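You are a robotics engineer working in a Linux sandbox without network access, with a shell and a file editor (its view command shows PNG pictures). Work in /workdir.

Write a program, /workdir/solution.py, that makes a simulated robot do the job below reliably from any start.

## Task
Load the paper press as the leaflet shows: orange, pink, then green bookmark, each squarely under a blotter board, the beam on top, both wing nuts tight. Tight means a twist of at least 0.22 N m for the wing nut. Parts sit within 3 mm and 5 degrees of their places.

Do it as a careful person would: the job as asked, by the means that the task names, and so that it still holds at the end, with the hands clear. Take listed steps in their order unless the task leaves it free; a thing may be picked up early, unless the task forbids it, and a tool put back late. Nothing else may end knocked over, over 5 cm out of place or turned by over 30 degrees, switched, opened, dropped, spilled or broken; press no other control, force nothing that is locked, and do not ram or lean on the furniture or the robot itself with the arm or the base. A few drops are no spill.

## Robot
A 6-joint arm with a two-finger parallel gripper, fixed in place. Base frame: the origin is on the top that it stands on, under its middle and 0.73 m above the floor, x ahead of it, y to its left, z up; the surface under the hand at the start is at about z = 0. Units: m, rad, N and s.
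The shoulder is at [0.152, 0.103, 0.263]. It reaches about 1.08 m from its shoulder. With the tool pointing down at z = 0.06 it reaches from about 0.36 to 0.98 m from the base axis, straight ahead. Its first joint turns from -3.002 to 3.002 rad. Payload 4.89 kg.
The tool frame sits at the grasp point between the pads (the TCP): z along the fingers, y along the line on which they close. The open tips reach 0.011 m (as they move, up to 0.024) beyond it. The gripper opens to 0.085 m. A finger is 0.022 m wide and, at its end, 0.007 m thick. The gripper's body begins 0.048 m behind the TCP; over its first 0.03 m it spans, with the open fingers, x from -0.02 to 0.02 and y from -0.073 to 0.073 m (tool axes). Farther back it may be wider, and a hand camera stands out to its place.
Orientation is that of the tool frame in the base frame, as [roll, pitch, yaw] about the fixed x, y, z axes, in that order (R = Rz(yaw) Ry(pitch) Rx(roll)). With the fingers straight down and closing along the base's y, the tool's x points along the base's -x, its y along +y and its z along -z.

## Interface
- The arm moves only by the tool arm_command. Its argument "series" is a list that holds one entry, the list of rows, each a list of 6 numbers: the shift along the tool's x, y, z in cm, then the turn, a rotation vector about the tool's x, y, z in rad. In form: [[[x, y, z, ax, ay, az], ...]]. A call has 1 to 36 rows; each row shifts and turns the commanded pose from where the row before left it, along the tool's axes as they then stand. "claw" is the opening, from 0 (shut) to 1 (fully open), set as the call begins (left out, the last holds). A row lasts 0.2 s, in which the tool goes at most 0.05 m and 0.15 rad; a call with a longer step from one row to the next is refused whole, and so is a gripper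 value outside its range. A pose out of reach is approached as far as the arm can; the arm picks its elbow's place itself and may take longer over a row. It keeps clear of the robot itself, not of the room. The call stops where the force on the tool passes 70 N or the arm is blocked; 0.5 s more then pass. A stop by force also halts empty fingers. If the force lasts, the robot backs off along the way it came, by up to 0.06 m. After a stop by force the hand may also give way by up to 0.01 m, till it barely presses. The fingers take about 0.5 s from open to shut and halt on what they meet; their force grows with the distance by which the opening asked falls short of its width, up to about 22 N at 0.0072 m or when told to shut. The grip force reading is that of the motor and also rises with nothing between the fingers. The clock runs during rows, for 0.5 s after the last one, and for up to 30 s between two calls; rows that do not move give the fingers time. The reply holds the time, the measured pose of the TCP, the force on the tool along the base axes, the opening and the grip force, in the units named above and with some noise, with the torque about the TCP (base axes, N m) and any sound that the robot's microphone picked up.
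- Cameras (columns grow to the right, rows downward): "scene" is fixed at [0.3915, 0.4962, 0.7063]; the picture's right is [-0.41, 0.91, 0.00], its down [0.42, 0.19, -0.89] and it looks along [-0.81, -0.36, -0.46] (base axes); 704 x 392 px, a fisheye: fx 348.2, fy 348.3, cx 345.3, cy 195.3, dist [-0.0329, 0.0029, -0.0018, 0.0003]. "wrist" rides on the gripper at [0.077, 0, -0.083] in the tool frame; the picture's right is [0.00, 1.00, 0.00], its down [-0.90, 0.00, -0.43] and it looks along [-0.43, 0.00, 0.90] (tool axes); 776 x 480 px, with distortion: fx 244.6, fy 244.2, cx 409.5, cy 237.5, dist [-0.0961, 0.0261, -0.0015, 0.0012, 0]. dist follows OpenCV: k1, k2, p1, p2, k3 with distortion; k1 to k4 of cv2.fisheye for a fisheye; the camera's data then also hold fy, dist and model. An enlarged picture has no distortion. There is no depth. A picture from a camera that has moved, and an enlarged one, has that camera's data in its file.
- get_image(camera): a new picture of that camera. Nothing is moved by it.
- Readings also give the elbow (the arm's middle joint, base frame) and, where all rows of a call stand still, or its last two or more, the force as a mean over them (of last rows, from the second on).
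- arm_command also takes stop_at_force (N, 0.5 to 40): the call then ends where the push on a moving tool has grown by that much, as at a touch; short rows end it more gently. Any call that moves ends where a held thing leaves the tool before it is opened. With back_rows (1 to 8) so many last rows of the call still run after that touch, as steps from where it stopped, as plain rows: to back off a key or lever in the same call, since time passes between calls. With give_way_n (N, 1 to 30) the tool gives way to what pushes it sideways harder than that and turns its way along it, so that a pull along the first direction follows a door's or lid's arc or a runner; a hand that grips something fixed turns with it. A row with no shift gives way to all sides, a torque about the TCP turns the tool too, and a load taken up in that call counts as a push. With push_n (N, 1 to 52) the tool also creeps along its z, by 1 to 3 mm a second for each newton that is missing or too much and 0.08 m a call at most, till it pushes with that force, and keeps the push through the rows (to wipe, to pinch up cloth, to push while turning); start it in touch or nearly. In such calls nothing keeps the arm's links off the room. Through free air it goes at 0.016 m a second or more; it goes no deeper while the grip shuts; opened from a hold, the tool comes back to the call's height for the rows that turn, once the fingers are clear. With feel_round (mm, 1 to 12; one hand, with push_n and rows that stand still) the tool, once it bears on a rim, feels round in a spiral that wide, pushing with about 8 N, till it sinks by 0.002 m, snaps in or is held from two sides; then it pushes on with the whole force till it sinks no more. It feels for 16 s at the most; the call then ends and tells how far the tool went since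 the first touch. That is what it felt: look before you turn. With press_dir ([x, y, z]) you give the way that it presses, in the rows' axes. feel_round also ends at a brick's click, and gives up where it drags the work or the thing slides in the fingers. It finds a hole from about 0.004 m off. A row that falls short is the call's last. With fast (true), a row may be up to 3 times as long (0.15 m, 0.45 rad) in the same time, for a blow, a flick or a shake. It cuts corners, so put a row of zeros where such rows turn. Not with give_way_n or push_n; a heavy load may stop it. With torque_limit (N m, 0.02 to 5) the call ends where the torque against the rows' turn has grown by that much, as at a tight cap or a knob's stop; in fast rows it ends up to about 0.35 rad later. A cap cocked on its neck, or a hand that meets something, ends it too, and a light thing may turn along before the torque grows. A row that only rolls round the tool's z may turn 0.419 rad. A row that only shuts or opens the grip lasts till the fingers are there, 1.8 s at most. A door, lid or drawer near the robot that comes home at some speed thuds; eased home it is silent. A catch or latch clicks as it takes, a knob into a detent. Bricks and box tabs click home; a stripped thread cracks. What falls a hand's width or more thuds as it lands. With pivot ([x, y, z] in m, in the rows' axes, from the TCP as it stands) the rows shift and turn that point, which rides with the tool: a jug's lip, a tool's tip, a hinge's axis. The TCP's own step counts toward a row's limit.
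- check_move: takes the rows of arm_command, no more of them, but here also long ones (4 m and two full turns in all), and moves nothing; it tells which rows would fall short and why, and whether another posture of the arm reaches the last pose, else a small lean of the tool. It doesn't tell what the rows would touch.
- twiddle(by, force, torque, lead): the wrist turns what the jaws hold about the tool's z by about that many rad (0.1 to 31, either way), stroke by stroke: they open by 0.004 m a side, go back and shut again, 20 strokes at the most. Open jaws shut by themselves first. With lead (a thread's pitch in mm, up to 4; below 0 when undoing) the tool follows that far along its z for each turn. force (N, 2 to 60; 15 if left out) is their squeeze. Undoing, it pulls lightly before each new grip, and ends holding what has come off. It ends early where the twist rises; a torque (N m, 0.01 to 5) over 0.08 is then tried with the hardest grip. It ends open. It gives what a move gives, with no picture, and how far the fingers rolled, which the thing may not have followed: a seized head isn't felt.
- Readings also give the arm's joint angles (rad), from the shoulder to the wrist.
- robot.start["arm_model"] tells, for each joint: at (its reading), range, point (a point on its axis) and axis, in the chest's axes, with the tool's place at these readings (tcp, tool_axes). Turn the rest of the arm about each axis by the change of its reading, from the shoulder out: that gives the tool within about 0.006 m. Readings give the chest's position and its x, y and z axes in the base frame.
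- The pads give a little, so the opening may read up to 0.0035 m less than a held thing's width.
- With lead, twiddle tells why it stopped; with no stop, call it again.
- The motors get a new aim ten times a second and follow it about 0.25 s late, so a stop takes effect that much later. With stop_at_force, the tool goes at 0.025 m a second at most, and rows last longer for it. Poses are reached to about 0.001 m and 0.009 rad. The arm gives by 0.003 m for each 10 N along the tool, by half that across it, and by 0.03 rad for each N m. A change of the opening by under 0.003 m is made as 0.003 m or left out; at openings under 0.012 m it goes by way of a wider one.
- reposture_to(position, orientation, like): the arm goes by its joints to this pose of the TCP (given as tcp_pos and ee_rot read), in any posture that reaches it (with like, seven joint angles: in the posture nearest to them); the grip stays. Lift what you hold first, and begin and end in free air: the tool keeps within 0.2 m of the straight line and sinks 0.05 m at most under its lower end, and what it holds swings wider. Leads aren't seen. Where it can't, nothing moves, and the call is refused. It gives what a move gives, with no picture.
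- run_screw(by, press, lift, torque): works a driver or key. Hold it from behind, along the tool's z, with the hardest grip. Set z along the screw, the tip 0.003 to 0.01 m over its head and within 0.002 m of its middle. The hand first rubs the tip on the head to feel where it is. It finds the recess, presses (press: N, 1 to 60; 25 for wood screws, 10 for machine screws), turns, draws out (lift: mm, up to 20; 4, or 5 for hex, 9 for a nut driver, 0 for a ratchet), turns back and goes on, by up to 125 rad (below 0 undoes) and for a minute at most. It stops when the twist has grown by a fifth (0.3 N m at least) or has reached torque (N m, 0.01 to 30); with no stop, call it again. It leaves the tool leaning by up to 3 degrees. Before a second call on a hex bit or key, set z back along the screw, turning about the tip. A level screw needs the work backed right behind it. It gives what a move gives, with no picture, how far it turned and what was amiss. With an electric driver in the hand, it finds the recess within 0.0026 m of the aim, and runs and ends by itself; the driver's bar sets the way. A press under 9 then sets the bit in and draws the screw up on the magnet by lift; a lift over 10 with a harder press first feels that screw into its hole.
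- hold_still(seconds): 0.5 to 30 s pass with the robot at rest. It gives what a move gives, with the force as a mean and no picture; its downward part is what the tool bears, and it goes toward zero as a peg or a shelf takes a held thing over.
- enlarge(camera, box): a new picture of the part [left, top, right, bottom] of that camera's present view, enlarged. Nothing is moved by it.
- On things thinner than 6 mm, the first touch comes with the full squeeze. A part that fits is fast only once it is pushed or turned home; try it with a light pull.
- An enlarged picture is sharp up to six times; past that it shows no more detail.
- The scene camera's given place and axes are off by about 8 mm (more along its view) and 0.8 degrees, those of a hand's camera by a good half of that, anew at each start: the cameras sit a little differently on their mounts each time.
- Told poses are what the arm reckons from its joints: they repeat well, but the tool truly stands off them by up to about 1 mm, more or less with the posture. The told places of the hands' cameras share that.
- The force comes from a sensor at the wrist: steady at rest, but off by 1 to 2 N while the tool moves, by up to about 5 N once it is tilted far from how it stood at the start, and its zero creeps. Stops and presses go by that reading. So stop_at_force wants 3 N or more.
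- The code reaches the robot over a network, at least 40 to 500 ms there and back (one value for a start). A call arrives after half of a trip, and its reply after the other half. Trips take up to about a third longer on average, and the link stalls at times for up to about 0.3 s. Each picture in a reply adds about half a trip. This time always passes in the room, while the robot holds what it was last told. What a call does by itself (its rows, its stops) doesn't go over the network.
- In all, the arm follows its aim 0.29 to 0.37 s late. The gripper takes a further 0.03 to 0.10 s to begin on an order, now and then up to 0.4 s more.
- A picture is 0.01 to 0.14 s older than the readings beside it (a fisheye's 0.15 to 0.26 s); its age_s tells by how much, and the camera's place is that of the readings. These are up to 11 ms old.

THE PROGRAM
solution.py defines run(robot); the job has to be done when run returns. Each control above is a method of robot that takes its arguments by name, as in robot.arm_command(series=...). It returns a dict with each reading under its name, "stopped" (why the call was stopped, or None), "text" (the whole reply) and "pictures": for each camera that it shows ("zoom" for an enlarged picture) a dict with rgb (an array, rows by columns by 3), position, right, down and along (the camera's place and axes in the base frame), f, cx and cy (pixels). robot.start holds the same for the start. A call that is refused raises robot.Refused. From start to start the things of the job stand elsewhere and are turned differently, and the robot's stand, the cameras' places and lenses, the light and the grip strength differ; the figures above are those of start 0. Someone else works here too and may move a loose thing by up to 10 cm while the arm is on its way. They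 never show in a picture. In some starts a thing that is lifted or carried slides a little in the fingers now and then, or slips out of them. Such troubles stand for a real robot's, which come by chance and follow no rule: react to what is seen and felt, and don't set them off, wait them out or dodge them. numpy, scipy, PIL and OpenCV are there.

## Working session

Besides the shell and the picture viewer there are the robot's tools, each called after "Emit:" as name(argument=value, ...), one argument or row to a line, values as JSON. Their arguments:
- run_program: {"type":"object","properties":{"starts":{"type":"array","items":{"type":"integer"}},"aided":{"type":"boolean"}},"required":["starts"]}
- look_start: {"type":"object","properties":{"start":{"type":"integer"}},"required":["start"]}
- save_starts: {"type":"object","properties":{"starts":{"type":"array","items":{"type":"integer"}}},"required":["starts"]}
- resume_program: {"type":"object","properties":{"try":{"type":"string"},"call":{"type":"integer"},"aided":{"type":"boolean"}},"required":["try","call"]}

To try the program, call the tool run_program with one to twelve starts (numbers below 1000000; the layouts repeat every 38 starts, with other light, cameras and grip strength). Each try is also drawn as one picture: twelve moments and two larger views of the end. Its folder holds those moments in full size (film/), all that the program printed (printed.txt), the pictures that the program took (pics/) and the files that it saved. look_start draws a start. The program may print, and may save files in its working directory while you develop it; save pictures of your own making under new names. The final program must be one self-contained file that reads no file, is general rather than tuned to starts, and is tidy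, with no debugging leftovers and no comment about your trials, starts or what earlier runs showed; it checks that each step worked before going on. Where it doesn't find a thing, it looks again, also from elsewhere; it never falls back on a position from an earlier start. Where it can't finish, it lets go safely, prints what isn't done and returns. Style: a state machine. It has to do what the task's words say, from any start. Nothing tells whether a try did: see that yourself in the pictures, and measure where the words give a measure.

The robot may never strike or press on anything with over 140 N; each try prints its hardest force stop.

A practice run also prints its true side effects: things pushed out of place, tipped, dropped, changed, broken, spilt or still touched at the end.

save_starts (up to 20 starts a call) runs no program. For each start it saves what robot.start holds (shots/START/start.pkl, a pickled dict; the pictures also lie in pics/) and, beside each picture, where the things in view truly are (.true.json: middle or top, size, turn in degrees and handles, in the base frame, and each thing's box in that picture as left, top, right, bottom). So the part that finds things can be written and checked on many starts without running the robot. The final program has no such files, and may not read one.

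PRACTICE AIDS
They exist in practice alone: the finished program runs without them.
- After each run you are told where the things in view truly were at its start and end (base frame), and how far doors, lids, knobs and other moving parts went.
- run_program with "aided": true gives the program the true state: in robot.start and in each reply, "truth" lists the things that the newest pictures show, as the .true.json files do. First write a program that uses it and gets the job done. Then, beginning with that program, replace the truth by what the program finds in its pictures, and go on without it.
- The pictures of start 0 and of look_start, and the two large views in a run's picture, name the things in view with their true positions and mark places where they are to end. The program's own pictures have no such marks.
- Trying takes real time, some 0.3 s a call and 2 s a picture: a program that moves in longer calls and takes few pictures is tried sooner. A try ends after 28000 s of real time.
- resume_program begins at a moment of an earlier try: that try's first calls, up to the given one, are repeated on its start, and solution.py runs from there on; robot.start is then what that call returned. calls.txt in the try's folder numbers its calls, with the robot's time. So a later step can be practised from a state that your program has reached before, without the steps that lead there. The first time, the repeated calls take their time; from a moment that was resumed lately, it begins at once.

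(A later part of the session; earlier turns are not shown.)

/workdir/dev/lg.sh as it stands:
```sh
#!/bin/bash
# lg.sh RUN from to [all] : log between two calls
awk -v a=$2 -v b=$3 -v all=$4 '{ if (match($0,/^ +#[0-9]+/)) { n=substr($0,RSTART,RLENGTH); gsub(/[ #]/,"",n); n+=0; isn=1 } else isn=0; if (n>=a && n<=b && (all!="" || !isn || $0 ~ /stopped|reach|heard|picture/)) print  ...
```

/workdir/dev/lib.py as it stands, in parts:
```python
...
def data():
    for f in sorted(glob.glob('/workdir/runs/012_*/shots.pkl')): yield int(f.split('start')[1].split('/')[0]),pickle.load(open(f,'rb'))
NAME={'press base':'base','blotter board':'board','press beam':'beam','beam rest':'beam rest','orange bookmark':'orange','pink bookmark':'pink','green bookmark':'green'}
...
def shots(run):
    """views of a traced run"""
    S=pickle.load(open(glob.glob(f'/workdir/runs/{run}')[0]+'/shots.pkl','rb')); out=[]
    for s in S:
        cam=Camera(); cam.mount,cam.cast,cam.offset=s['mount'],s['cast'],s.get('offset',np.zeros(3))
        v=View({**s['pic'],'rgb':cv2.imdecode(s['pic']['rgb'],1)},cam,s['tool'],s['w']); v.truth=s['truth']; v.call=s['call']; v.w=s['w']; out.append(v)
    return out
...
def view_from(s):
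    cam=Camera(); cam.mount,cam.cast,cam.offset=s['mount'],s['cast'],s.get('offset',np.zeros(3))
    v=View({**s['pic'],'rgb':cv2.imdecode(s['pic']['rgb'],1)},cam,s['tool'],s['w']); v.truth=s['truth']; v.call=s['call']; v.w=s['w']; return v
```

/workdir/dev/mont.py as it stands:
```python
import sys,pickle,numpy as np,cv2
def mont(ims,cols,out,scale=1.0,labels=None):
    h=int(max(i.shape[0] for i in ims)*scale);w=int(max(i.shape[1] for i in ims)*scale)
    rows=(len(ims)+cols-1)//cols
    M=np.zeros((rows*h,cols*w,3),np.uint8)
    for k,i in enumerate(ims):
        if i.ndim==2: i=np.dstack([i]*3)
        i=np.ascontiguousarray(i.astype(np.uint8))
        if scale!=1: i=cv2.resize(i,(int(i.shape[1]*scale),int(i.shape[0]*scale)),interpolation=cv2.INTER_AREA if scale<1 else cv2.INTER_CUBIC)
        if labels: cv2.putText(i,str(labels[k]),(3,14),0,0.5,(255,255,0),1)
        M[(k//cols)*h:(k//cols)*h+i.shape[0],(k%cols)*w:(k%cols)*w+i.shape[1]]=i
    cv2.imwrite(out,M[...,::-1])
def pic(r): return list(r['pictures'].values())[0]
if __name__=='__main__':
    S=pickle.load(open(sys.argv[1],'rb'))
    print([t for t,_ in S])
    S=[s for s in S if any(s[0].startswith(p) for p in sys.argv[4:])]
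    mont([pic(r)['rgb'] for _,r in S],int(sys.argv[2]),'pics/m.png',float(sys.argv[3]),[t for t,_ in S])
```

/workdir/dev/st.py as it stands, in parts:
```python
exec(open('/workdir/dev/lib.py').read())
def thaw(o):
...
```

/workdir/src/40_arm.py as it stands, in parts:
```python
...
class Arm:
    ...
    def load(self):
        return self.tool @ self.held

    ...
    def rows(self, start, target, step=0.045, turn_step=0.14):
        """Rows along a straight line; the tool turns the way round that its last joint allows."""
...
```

```bash
cd /workdir && bash dev/lg.sh 068_start310 469 556; bash dev/lg.sh 068_start316 127 168
```

```text
 ! carry SETBACK the held part slipped out of the fingers
 ! carry_part SETBACK the held part slipped out of the fingers
== STATE recover at call 469
> recover
> release
 < release None  (0.0s)
 < recover choose  (0.0s)
== STATE find_part at call 471
> find_part
> inspect green (178.7 -272.4 12.0|0.0 0.0 87.1)
 #473 picture 133
 #475 picture 134
 < inspect (183.3 -265.5 11.3|-17.9 -18.6 86.3)  (0.6s)
 < find_part take_part  (0.6s)
== STATE take_part at call 475
> take_part
 < take_part topple_part  (0.0s)
== STATE topple_part at call 475
> topple_part
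> put_fingertips [ 181. -171.    1.] -0.0379 0
 unreachable (180.9 -170.6 24.3|0.0 0.0 -2.2) would fall short: row 5, 6 (row 5: the arm would meet the robot's body; short by 0.068 m and 0.0 rad; another posture of the arm reaches the last pose)
 unreachable (180.9 -178.6 22.9|20.1 0.4 -2.2) would fall short: row 7 (row 7: the arm would meet the robot's body; short by 0.005 m and 0.0 rad; no clear posture reaches the last pose from here; it d
 unreachable (180.9 -182.8 20.9|31.5 0.6 -2.1) would fall short: row 8 (row 8: the arm would meet the robot's body; short by 0.005 m and 0.0 rad; no clear posture reaches the last pose from here; it d
 unreachable (180.9 -163.7 23.3|-17.2 -0.3 -2.2) would fall short: row 6, 7 (row 6: the arm would meet the robot's body; short by 0.136 m and 0.0 rad; no clear posture reaches the last pose from here;
 ! put_fingertips SETBACK the green bookmark is out of reach
 ! topple_part SETBACK the green bookmark is out of reach
== STATE recover at call 479
> recover
> release
 < release None  (0.0s)
 < recover choose  (0.0s)
== STATE find_part at call 481
> find_part
> inspect green (183.3 -265.5 11.3|-17.9 -18.6 86.3)
 #483 picture 135
 #485 picture 136
 < inspect (183.5 -265.2 10.5|-18.1 -17.6 86.5)  (0.6s)
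 < find_part take_part  (0.6s)
== STATE take_part at call 485
> take_part
 < take_part topple_part  (0.0s)
== STATE topple_part at call 485
> topple_part
> put_fingertips [ 174. -360.    1.] 3.1033 0
 < put_fingertips False  (0.0s)
 < topple_part find_part  (0.0s)
== STATE find_part at call 492
> find_part
> inspect green (165.0 -224.6 2.0|0.0 0.0 87.8)
 #494 picture 137
 #496 picture 138
 < inspect (169.4 -231.6 1.6|0.1 -0.1 84.4)  (0.6s)
 < find_part take_part  (0.6s)
== STATE take_part at call 496
> take_part
 < take_part drag_part  (0.0s)
== STATE drag_part at call 496
> drag_part
> shove (137.0 -245.0 1.6|0.0 0.0 84.4) [ 169. -232.    2.] 0
> put_fingertips [ 169. -232.   -6.] 3.0443 0
 unreachable (169.4 -231.6 17.0|0.0 0.0 174.4) would fall short: row 5, 6 (row 5: the arm would meet the robot's body; short by 0.028 m and 0.0 rad; no clear posture reaches the last pose from here; i
 #501 t883.9 (169.4 -243.4 25.9|1.5 -30.3 171.8) w0.0 g17.1 F[-1.7 -0.7  0.5] Tz-0.110 q6 -1.54 stopped in row 6: FORCE
 < put_fingertips True  (0.0s)
 #502 t886.5 (160.0 -248.0 25.1|1.4 -30.3 171.8) w0.0 g16.5 F[1.8 1.2 6.3] Tz-0.060 q6 -1.57 out of reach, approached as far as the arm can: row 8 (row 8: the arm would meet the robot's body; short by
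 < shove None  (0.0s)
 < drag_part find_part  (0.1s)
== STATE find_part at call 503
> find_part
> inspect green (137.0 -245.0 1.6|0.0 0.0 84.4)
 #505 picture 139
 #507 picture 140
 #508 picture 141
 < find_parts []  (3.3s)
 < inspect None  (3.6s)
 #510 picture 142
 < find_parts [(159.4 -235.2 0.2|0.0 0.0 84.4)]  (2.8s)
> inspect green (159.4 -235.2 0.2|0.0 0.0 84.4)
 #512 picture 143
 #514 picture 144
 < inspect (160.0 -235.7 1.4|0.0 0.0 84.4)  (0.5s)
 < find_part take_part  (7.0s)
== STATE take_part at call 514
> take_part
 < take_part drag_part  (0.0s)
== STATE drag_part at call 514
> drag_part
> shove (135.2 -260.5 1.4|0.0 0.0 84.4) [ 160. -236.    1.] 0
> put_fingertips [ 160. -236.   -7.] 3.0437 0
 unreachable (160.0 -235.7 16.8|0.0 0.0 174.4) would fall short: row 5, 6 (row 5: the arm would meet the robot's body; short by 0.028 m and 0.0 rad; no clear posture reaches the last pose from here; i
 unreachable (160.0 -243.7 15.3|1.5 -30.4 171.8) would fall short: row 7 (row 7: the arm would meet the robot's body; short by 0.04 m and 0.0 rad; no clear posture reaches the last pose from here; it 
 #521 t923.3 (159.9 -255.3 24.9|2.3 -47.4 167.9) w0.0 g16.6 F[-1.6 -0.3  1. ] Tz-0.140 q6 -1.55 stopped in row 5: FORCE
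 < put_fingertips True  (0.0s)
 < shove None  (0.1s)
 < drag_part find_part  (0.1s)
== STATE find_part at call 523
> find_part
> inspect green (135.2 -260.5 1.4|0.0 0.0 84.4)
 #524 t932.4 (135.7 -282.0 133.0|-5.3 -30.3 146.7) w65.6 g0.0 F[-1.4  0.6 -1. ] Tz-0.140 q6 -1.32 out of reach, approached as far as the arm can: row 7 (row 7: the arm would meet the robot's body; sho
 ! inspect SETBACK a pose was not reached
 ! find_part SETBACK a pose was not reached
== STATE recover at call 524
> recover
> release
 #526 t935.3 (135.7 -282.0 133.0|-5.3 -30.3 146.7) w77.6 g0.1 F[-1.5  0.5 -1. ] Tz-0.150 q6 -1.32 out of reach, approached as far as the arm can: row 1 (row 1: the arm would meet the robot's body; sho
 < release None  (0.0s)
 < recover choose  (0.0s)
== STATE find_part at call 526
> find_part
 #528 picture 145
 < find_parts [(135.0 -256.1 0.3|0.0 0.0 84.3)]  (2.8s)
> inspect green (135.0 -256.1 0.3|0.0 0.0 84.3)
 #530 picture 146
 #532 picture 147
 #533 picture 148
 < find_parts []  (2.9s)
 < inspect None  (3.5s)
 #535 picture 149
 < find_parts [(135.0 -256.9 1.7|0.0 0.0 84.3)]  (2.5s)
> inspect green (135.0 -256.9 1.7|0.0 0.0 84.3)
 #537 picture 150
 #539 picture 151
 #540 picture 152
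 < find_parts []  (2.4s)
 < inspect None  (3.0s)
 #542 picture 153
 < find_parts []  (1.9s)
 #544 picture 154
 < find_parts [(135.2 -256.3 0.3|-0.1 0.1 84.3)]  (1.7s)
> inspect green (135.2 -256.3 0.3|-0.1 0.1 84.3)
 #546 picture 155
 #548 picture 156
 #549 picture 157
 < find_parts []  (1.8s)
 < inspect None  (2.4s)
 #551 picture 158
 < find_parts []  (2.2s)
 < find_part recount  (20.4s)
== STATE recount at call 551
> recount
 #553 picture 159
 < check_press View (245.4 -480.2 29.6|0.0 0.0 90.0) (0.0s)
 < is_seated False  (0.0s)
 ! recount SETBACK the green bookmark was not found
== STATE recover at call 553
> recover
> release
 < release None  (0.0s)
 < recover choose  (0.0s)
== STATE find_part at call 555
> find_part
 ! carry SETBACK the held part slipped out of the fingers
 ! carry_part SETBACK the held part slipped out of the fingers
== STATE recover at call 127
> recover
> release
 < release None  (0.0s)
 < recover choose  (0.0s)
== STATE find_part at call 129
> find_part
> inspect orange (165.4 -270.8 12.0|0.0 0.0 90.1)
 #131 picture 54
 #133 picture 55
 #134 picture 56
 < find_parts [(161.6 -263.9 11.9|-13.6 -17.7 99.3)]  (1.7s)
 #136 picture 57
 #138 picture 58
 #139 picture 59
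 < find_parts []  (2.3s)
 < inspect None  (5.0s)
 #141 picture 60
 < find_parts [(163.1 -266.7 13.8|-14.8 -16.9 99.6)]  (2.6s)
> inspect orange (163.1 -266.7 13.8|-14.8 -16.9 99.6)
 #143 picture 61
 #145 picture 62
 #146 picture 63
 < find_parts []  (1.4s)
 < inspect None  (1.9s)
 #148 picture 64
 < find_parts [(162.5 -264.0 11.2|-13.9 -16.4 99.6)]  (2.6s)
> inspect orange (162.5 -264.0 11.2|-13.9 -16.4 99.6)
 #150 picture 65
 #152 picture 66
 #153 picture 67
 < find_parts []  (1.6s)
 < inspect None  (2.3s)
 #155 picture 68
 < find_parts []  (2.5s)
 #157 picture 69
 < find_parts [(161.4 -265.3 11.1|-14.8 -17.8 99.4)]  (2.9s)
> inspect orange (161.4 -265.3 11.1|-14.8 -17.8 99.4)
 #159 picture 70
 #161 picture 71
 #162 picture 72
 < find_parts []  (2.2s)
 < inspect None  (2.7s)
 #164 picture 73
 < find_parts []  (2.1s)
 < find_part recount  (24.8s)
== STATE recount at call 164
> recount
 #166 picture 74
 < check_press View (245.7 -429.9 29.8|0.0 0.0 90.0) (0.1s)
 < is_seated False  (0.0s)
 ! recount SETBACK the orange bookmark was not found
== STATE recover at call 166
> recover
> release
 < release None  (0.0s)
 < recover choose  (0.0s)
== STATE find_part at call 168
> find_part
```

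```bash
cd /workdir && cat > dev/t_view.py <<'EOF'
exec(open('/workdir/dev/lib.py').read())
run=sys.argv[1]; idx=[int(a) for a in sys.argv[2:]]
S=pickle.load(open(glob.glob(f'/workdir/runs/{run}')[0]+'/shots.pkl','rb'))
ims=[]
for i in idx:
    v=view_from(S[i]); im=np.clip(v.rgb,0,255).astype(np.uint8).copy()
    im=cv2.resize(im,(int(im.shape[1]*400/im.shape[0]),400)); cv2.putText(im,'%d %s'%(i,np.round(v.tool[:3,3]*1e3)),(5,20),0,.6,(255,0,0),2); ims.append(im)
W=1500; rows=[[]]
for im in ims:
    if sum(x.shape[1] for x in rows[-1])+im.shape[1]>W: rows.append([])
    rows[-1].append(im)
out=np.vstack([np.hstack(r+[np.zeros((400,W-sum(x.shape[1] for x in r),3),np.uint8)]) for r in rows])
cv2.imwrite('/workdir/dev/view.png',out[...,::-1])
EOF
python dev/t_view.py 068_start310 145 146 147 148
```

```text
(no output)
```

View /workdir/dev/view.png

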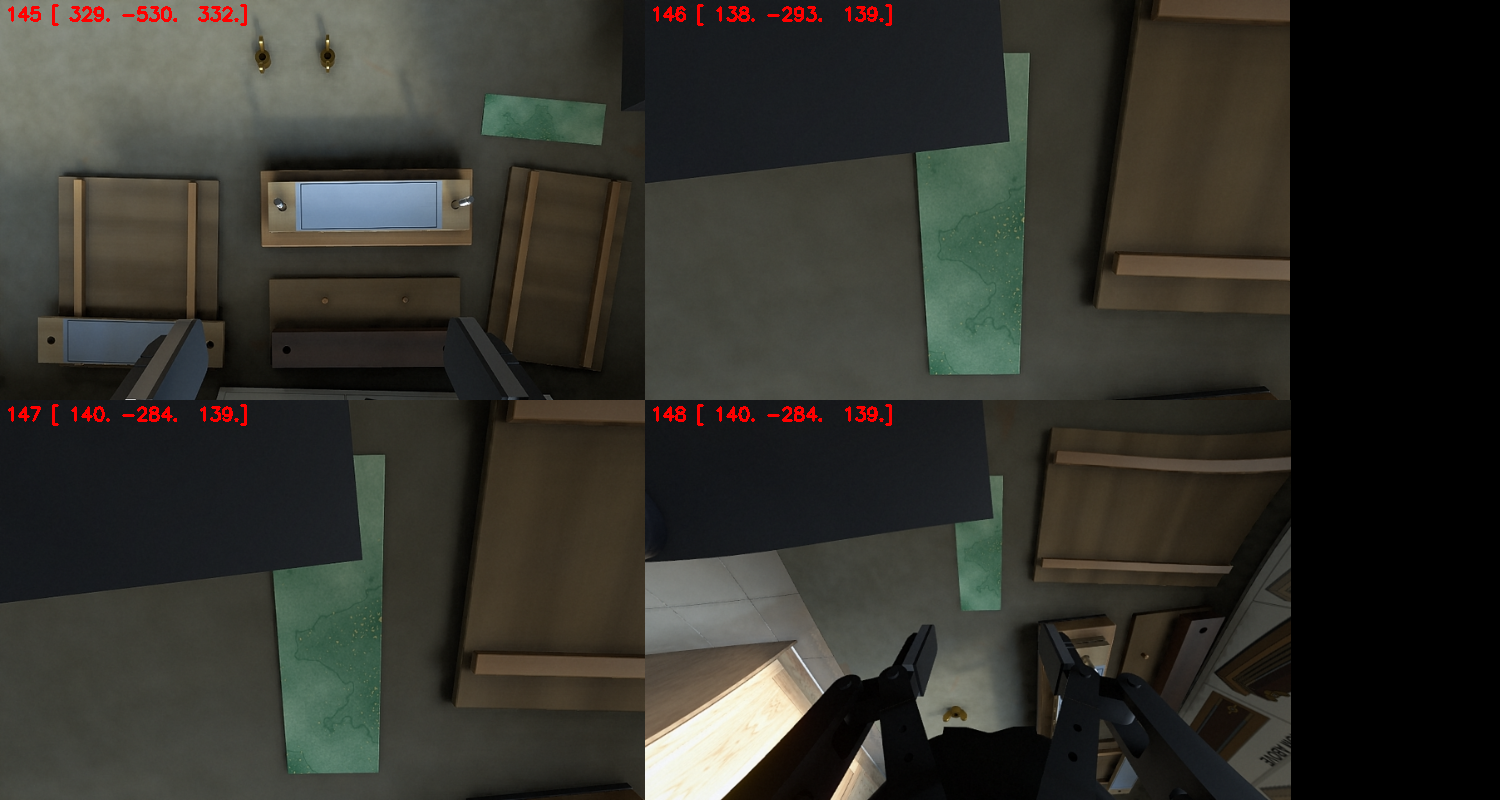

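```bash
cd /workdir && bash dev/lg.sh 068_start319 186 330 | grep -v -E "^> (recover|release|take_part|find_part|drag_part)|< (release|recover|shove|take_part|find_part|drag_part|way_clear)|! (take_part|carry)" | cut -c1-170
```

```text
 #186 picture 58
 < measure_held 0.0005 (-0.2 -0.1 16.7|0.2 0.3 -0.1) (0.1s)
== STATE carry_part at call 186
> carry_part
> carry (140.5 -529.8 57.9|0.0 0.0 90.1)
DROP 2 pink row 3/14 (275.4 -308.3 57.7|0.4 -0.2 88.6)
== STATE recover at call 189
== STATE find_part at call 191
> inspect pink (263.9 -312.0 12.0|0.0 0.0 89.2)
 #193 picture 59
 #195 picture 60
 < inspect (274.8 -308.0 17.2|-4.6 3.9 88.8)  (0.5s)
== STATE take_part at call 195
 #199 t309.7 (274.1 -318.2 39.7|17.9 -18.6 87.7) w60.5 g0.1 F[0.4 0.3 0.4] Tz0.030 q6 0.18 stopped in row 6: FORCE
== STATE recover at call 200
== STATE find_part at call 202
> inspect pink (274.8 -308.0 17.2|-4.6 3.9 88.8)
 #204 picture 61
 #206 picture 62
 < inspect (274.8 -306.3 17.3|-4.2 3.8 87.4)  (0.6s)
== STATE take_part at call 206
 #210 t325.3 (275.8 -292.3 39.7|17.6 -18.9 86.1) w60.5 g0.3 F[0.6 0.7 1.4] Tz0.040 q6 0.21 stopped in row 5: FORCE
== STATE recover at call 210
== STATE find_part at call 212
> inspect pink (274.8 -306.3 17.3|-4.2 3.8 87.4)
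 #214 picture 63
 #216 picture 64
 < inspect (274.9 -306.0 17.1|-4.3 3.9 87.4)  (0.6s)
== STATE take_part at call 216
== STATE drag_part at call 216
> shove (239.9 -306.0 17.1|0.0 0.0 87.4) [ 275. -306.   17.] 0
> put_fingertips [ 275. -306.    9.] 3.0963 0
 #220 t339.8 (275.1 -306.3 41.1|-0.0 -0.1 177.4) w0.0 g14.4 F[0.6 0.  1.7] Tz0.000 q6 -1.28 stopped in row 6: FORCE
 < put_fingertips True  (0.0s)
== STATE find_part at call 222
> inspect pink (239.9 -306.0 17.1|0.0 0.0 87.4)
 #224 picture 65
 #226 picture 66
 < inspect (247.8 -306.9 17.0|-4.0 4.3 87.1)  (0.6s)
== STATE take_part at call 226
 #230 t357.5 (247.6 -316.9 39.8|17.8 -18.7 85.7) w60.1 g0.2 F[1.1 0.6 0.8] Tz0.050 q6 0.15 stopped in row 6: FORCE
== STATE recover at call 230
== STATE find_part at call 232
> inspect pink (247.8 -306.9 17.0|-4.0 4.3 87.1)
 #234 picture 67
 #236 picture 68
 < inspect (247.9 -306.6 16.8|-4.0 4.3 87.1)  (0.6s)
== STATE take_part at call 236
 #240 t370.3 (248.5 -292.7 39.3|18.0 -18.4 85.7) w60.1 g0.2 F[0.5 1.  1.6] Tz0.030 q6 0.17 stopped in row 5: FORCE
== STATE recover at call 240
== STATE find_part at call 242
> inspect pink (247.9 -306.6 16.8|-4.0 4.3 87.1)
 #244 picture 69
 #246 picture 70
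 < inspect (247.8 -306.8 17.3|-3.7 4.0 87.1)  (0.6s)
== STATE take_part at call 246
== STATE drag_part at call 246
> shove (212.8 -306.8 17.3|0.0 0.0 87.1) [ 248. -307.   17.] 0
> put_fingertips [ 248. -307.    9.] 3.0915 0
 #250 t384.7 (247.6 -306.7 41.1|-0.4 -0.1 177.0) w0.0 g15.5 F[0.8 0.1 1.9] Tz-0.020 q6 -1.35 stopped in row 6: FORCE
 < put_fingertips True  (0.0s)
== STATE find_part at call 252
> inspect pink (212.8 -306.8 17.3|0.0 0.0 87.1)
 #254 picture 71
 #256 picture 72
 < inspect (220.0 -307.7 16.6|-4.0 4.3 86.6)  (0.6s)
== STATE take_part at call 256
 #260 t402.3 (219.3 -318.2 39.0|17.7 -18.3 85.5) w60.5 g0.0 F[ 1.2 -0.2  1.6] Tz0.050 q6 0.10 stopped in row 6: FORCE
== STATE recover at call 262
== STATE find_part at call 264
> inspect pink (219.9 -307.3 12.0|0.0 0.0 86.8)
 #266 picture 73
 #268 picture 74
 < inspect (219.6 -306.7 16.9|-3.8 4.4 85.4)  (0.6s)
== STATE take_part at call 268
 #272 t418.4 (220.8 -293.7 39.2|17.6 -18.3 84.3) w60.8 g0.3 F[1.1 0.6 1.6] Tz0.050 q6 0.12 stopped in row 5: FORCE
== STATE recover at call 272
== STATE find_part at call 274
> inspect pink (219.6 -306.7 16.9|-3.8 4.4 85.4)
 #276 picture 75
 #278 picture 76
 < inspect (219.7 -306.8 16.7|-4.3 4.3 85.4)  (0.6s)
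== STATE take_part at call 278
== STATE drag_part at call 278
> shove (184.7 -306.8 16.7|0.0 0.0 85.5) [ 220. -307.   17.] 0
> put_fingertips [ 220. -307.    9.] 3.0625 0
 #283 t434.0 (219.8 -307.0 41.0|-0.0 -0.3 175.5) w0.0 g16.2 F[ 0.4 -0.3  1.4] Tz-0.010 q6 -1.41 stopped in row 6: FORCE
 < put_fingertips True  (0.0s)
== STATE find_part at call 285
> inspect pink (184.7 -306.8 16.7|0.0 0.0 85.5)
 #287 picture 77
 #289 picture 78
 < inspect (192.9 -307.3 16.4|-4.5 4.6 84.8)  (0.6s)
== STATE take_part at call 289
 #299 picture 79
 < measure_held 0.0028 (38.9 -0.7 51.9|0.0 -38.5 -0.5) (0.1s)
== STATE carry_part at call 299
> carry_part
> carry (140.5 -529.8 57.9|0.0 0.0 90.1)
 < carry None  (0.0s)
 #302 picture 80
 < is_outlined True  (0.0s)
 < press_is_unchanged True  (0.1s)
 #303 picture 81
 < measure_held 0.0004 (38.6 -0.5 51.9|-0.0 -38.4 -0.5) (0.1s)
 < carry_part lay_part  (0.2s)
== STATE lay_part at call 303
> lay_part
> align 0.0080 [0 0 0] (245.7 -592.1 74.6|30.1 -30.0 85.9)
 #305 picture 82
 < measure_held 0.0005 (38.8 -0.6 51.8|0.0 -38.6 -0.6) (0.1s)
 < align None  (0.1s)
 #306 t466.7 (245.5 -592.1 63.2|30.1 -29.7 86.1) w49.9 g9.6 F[0.3 0.1 1.6] Tz0.010 q6 0.06 stopped in row 3: FORCE
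 < lay_part check_layer  (0.1s)
== STATE check_layer at call 308
> check_layer
 #310 picture 83
 < check_press View (247.3 -530.9 29.9|0.0 0.0 90.9) (0.1s)
 < is_outlined False  (0.0s)
 < is_seated False  (0.3s)
 ! check_layer SETBACK the pink bookmark does not lie in its place
== STATE recover at call 310
== STATE find_part at call 312
> inspect pink (247.3 -530.9 41.9|0.0 0.0 90.9)
 #314 picture 84
 #316 picture 85
 < inspect (245.4 -529.0 42.5|0.0 0.0 90.0)  (0.2s)
== STATE take_part at call 316
== STATE slide_part at call 316
> slide_part
> shove (247.3 -530.9 42.5|0.0 0.0 90.9) [ 246. -530.   43.] 0.0850
> put_fingertips [ 246. -530.   35.] 3.1412 0.0850
 #320 t485.7 (246.2 -530.8 52.7|0.2 0.1 -179.9) w85.3 g0.0 F[0.6 0.3 1. ] Tz-0.010 q6 -1.48 stopped in row 7: FORCE
 < put_fingertips True  (0.0s)
 < slide_part check_layer  (0.0s)
== STATE check_layer at call 322
> check_layer
 #324 picture 86
 < check_press View (247.2 -530.8 29.9|0.0 0.0 90.9) (0.1s)
 < is_outlined True  (0.0s)
 < is_seated True  (0.4s)
 < check_layer count_layer  (0.4s)
> count_layer
 < count_layer choose  (0.0s)
== STATE find_part at call 324
 #326 picture 87
> inspect board (314.9 -804.2 24.4|0.2 0.1 92.4)
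 #328 picture 88
 #330 picture 89
 < inspect (315.5 -804.8 23.8|0.0 0.0 92.3)  (0.2s)
== STATE take_part at call 330
```

```bash
cd /workdir && python dev/t_view.py 068_start319 60 64 66 70 74 78 79
```

```text
(no output)
```

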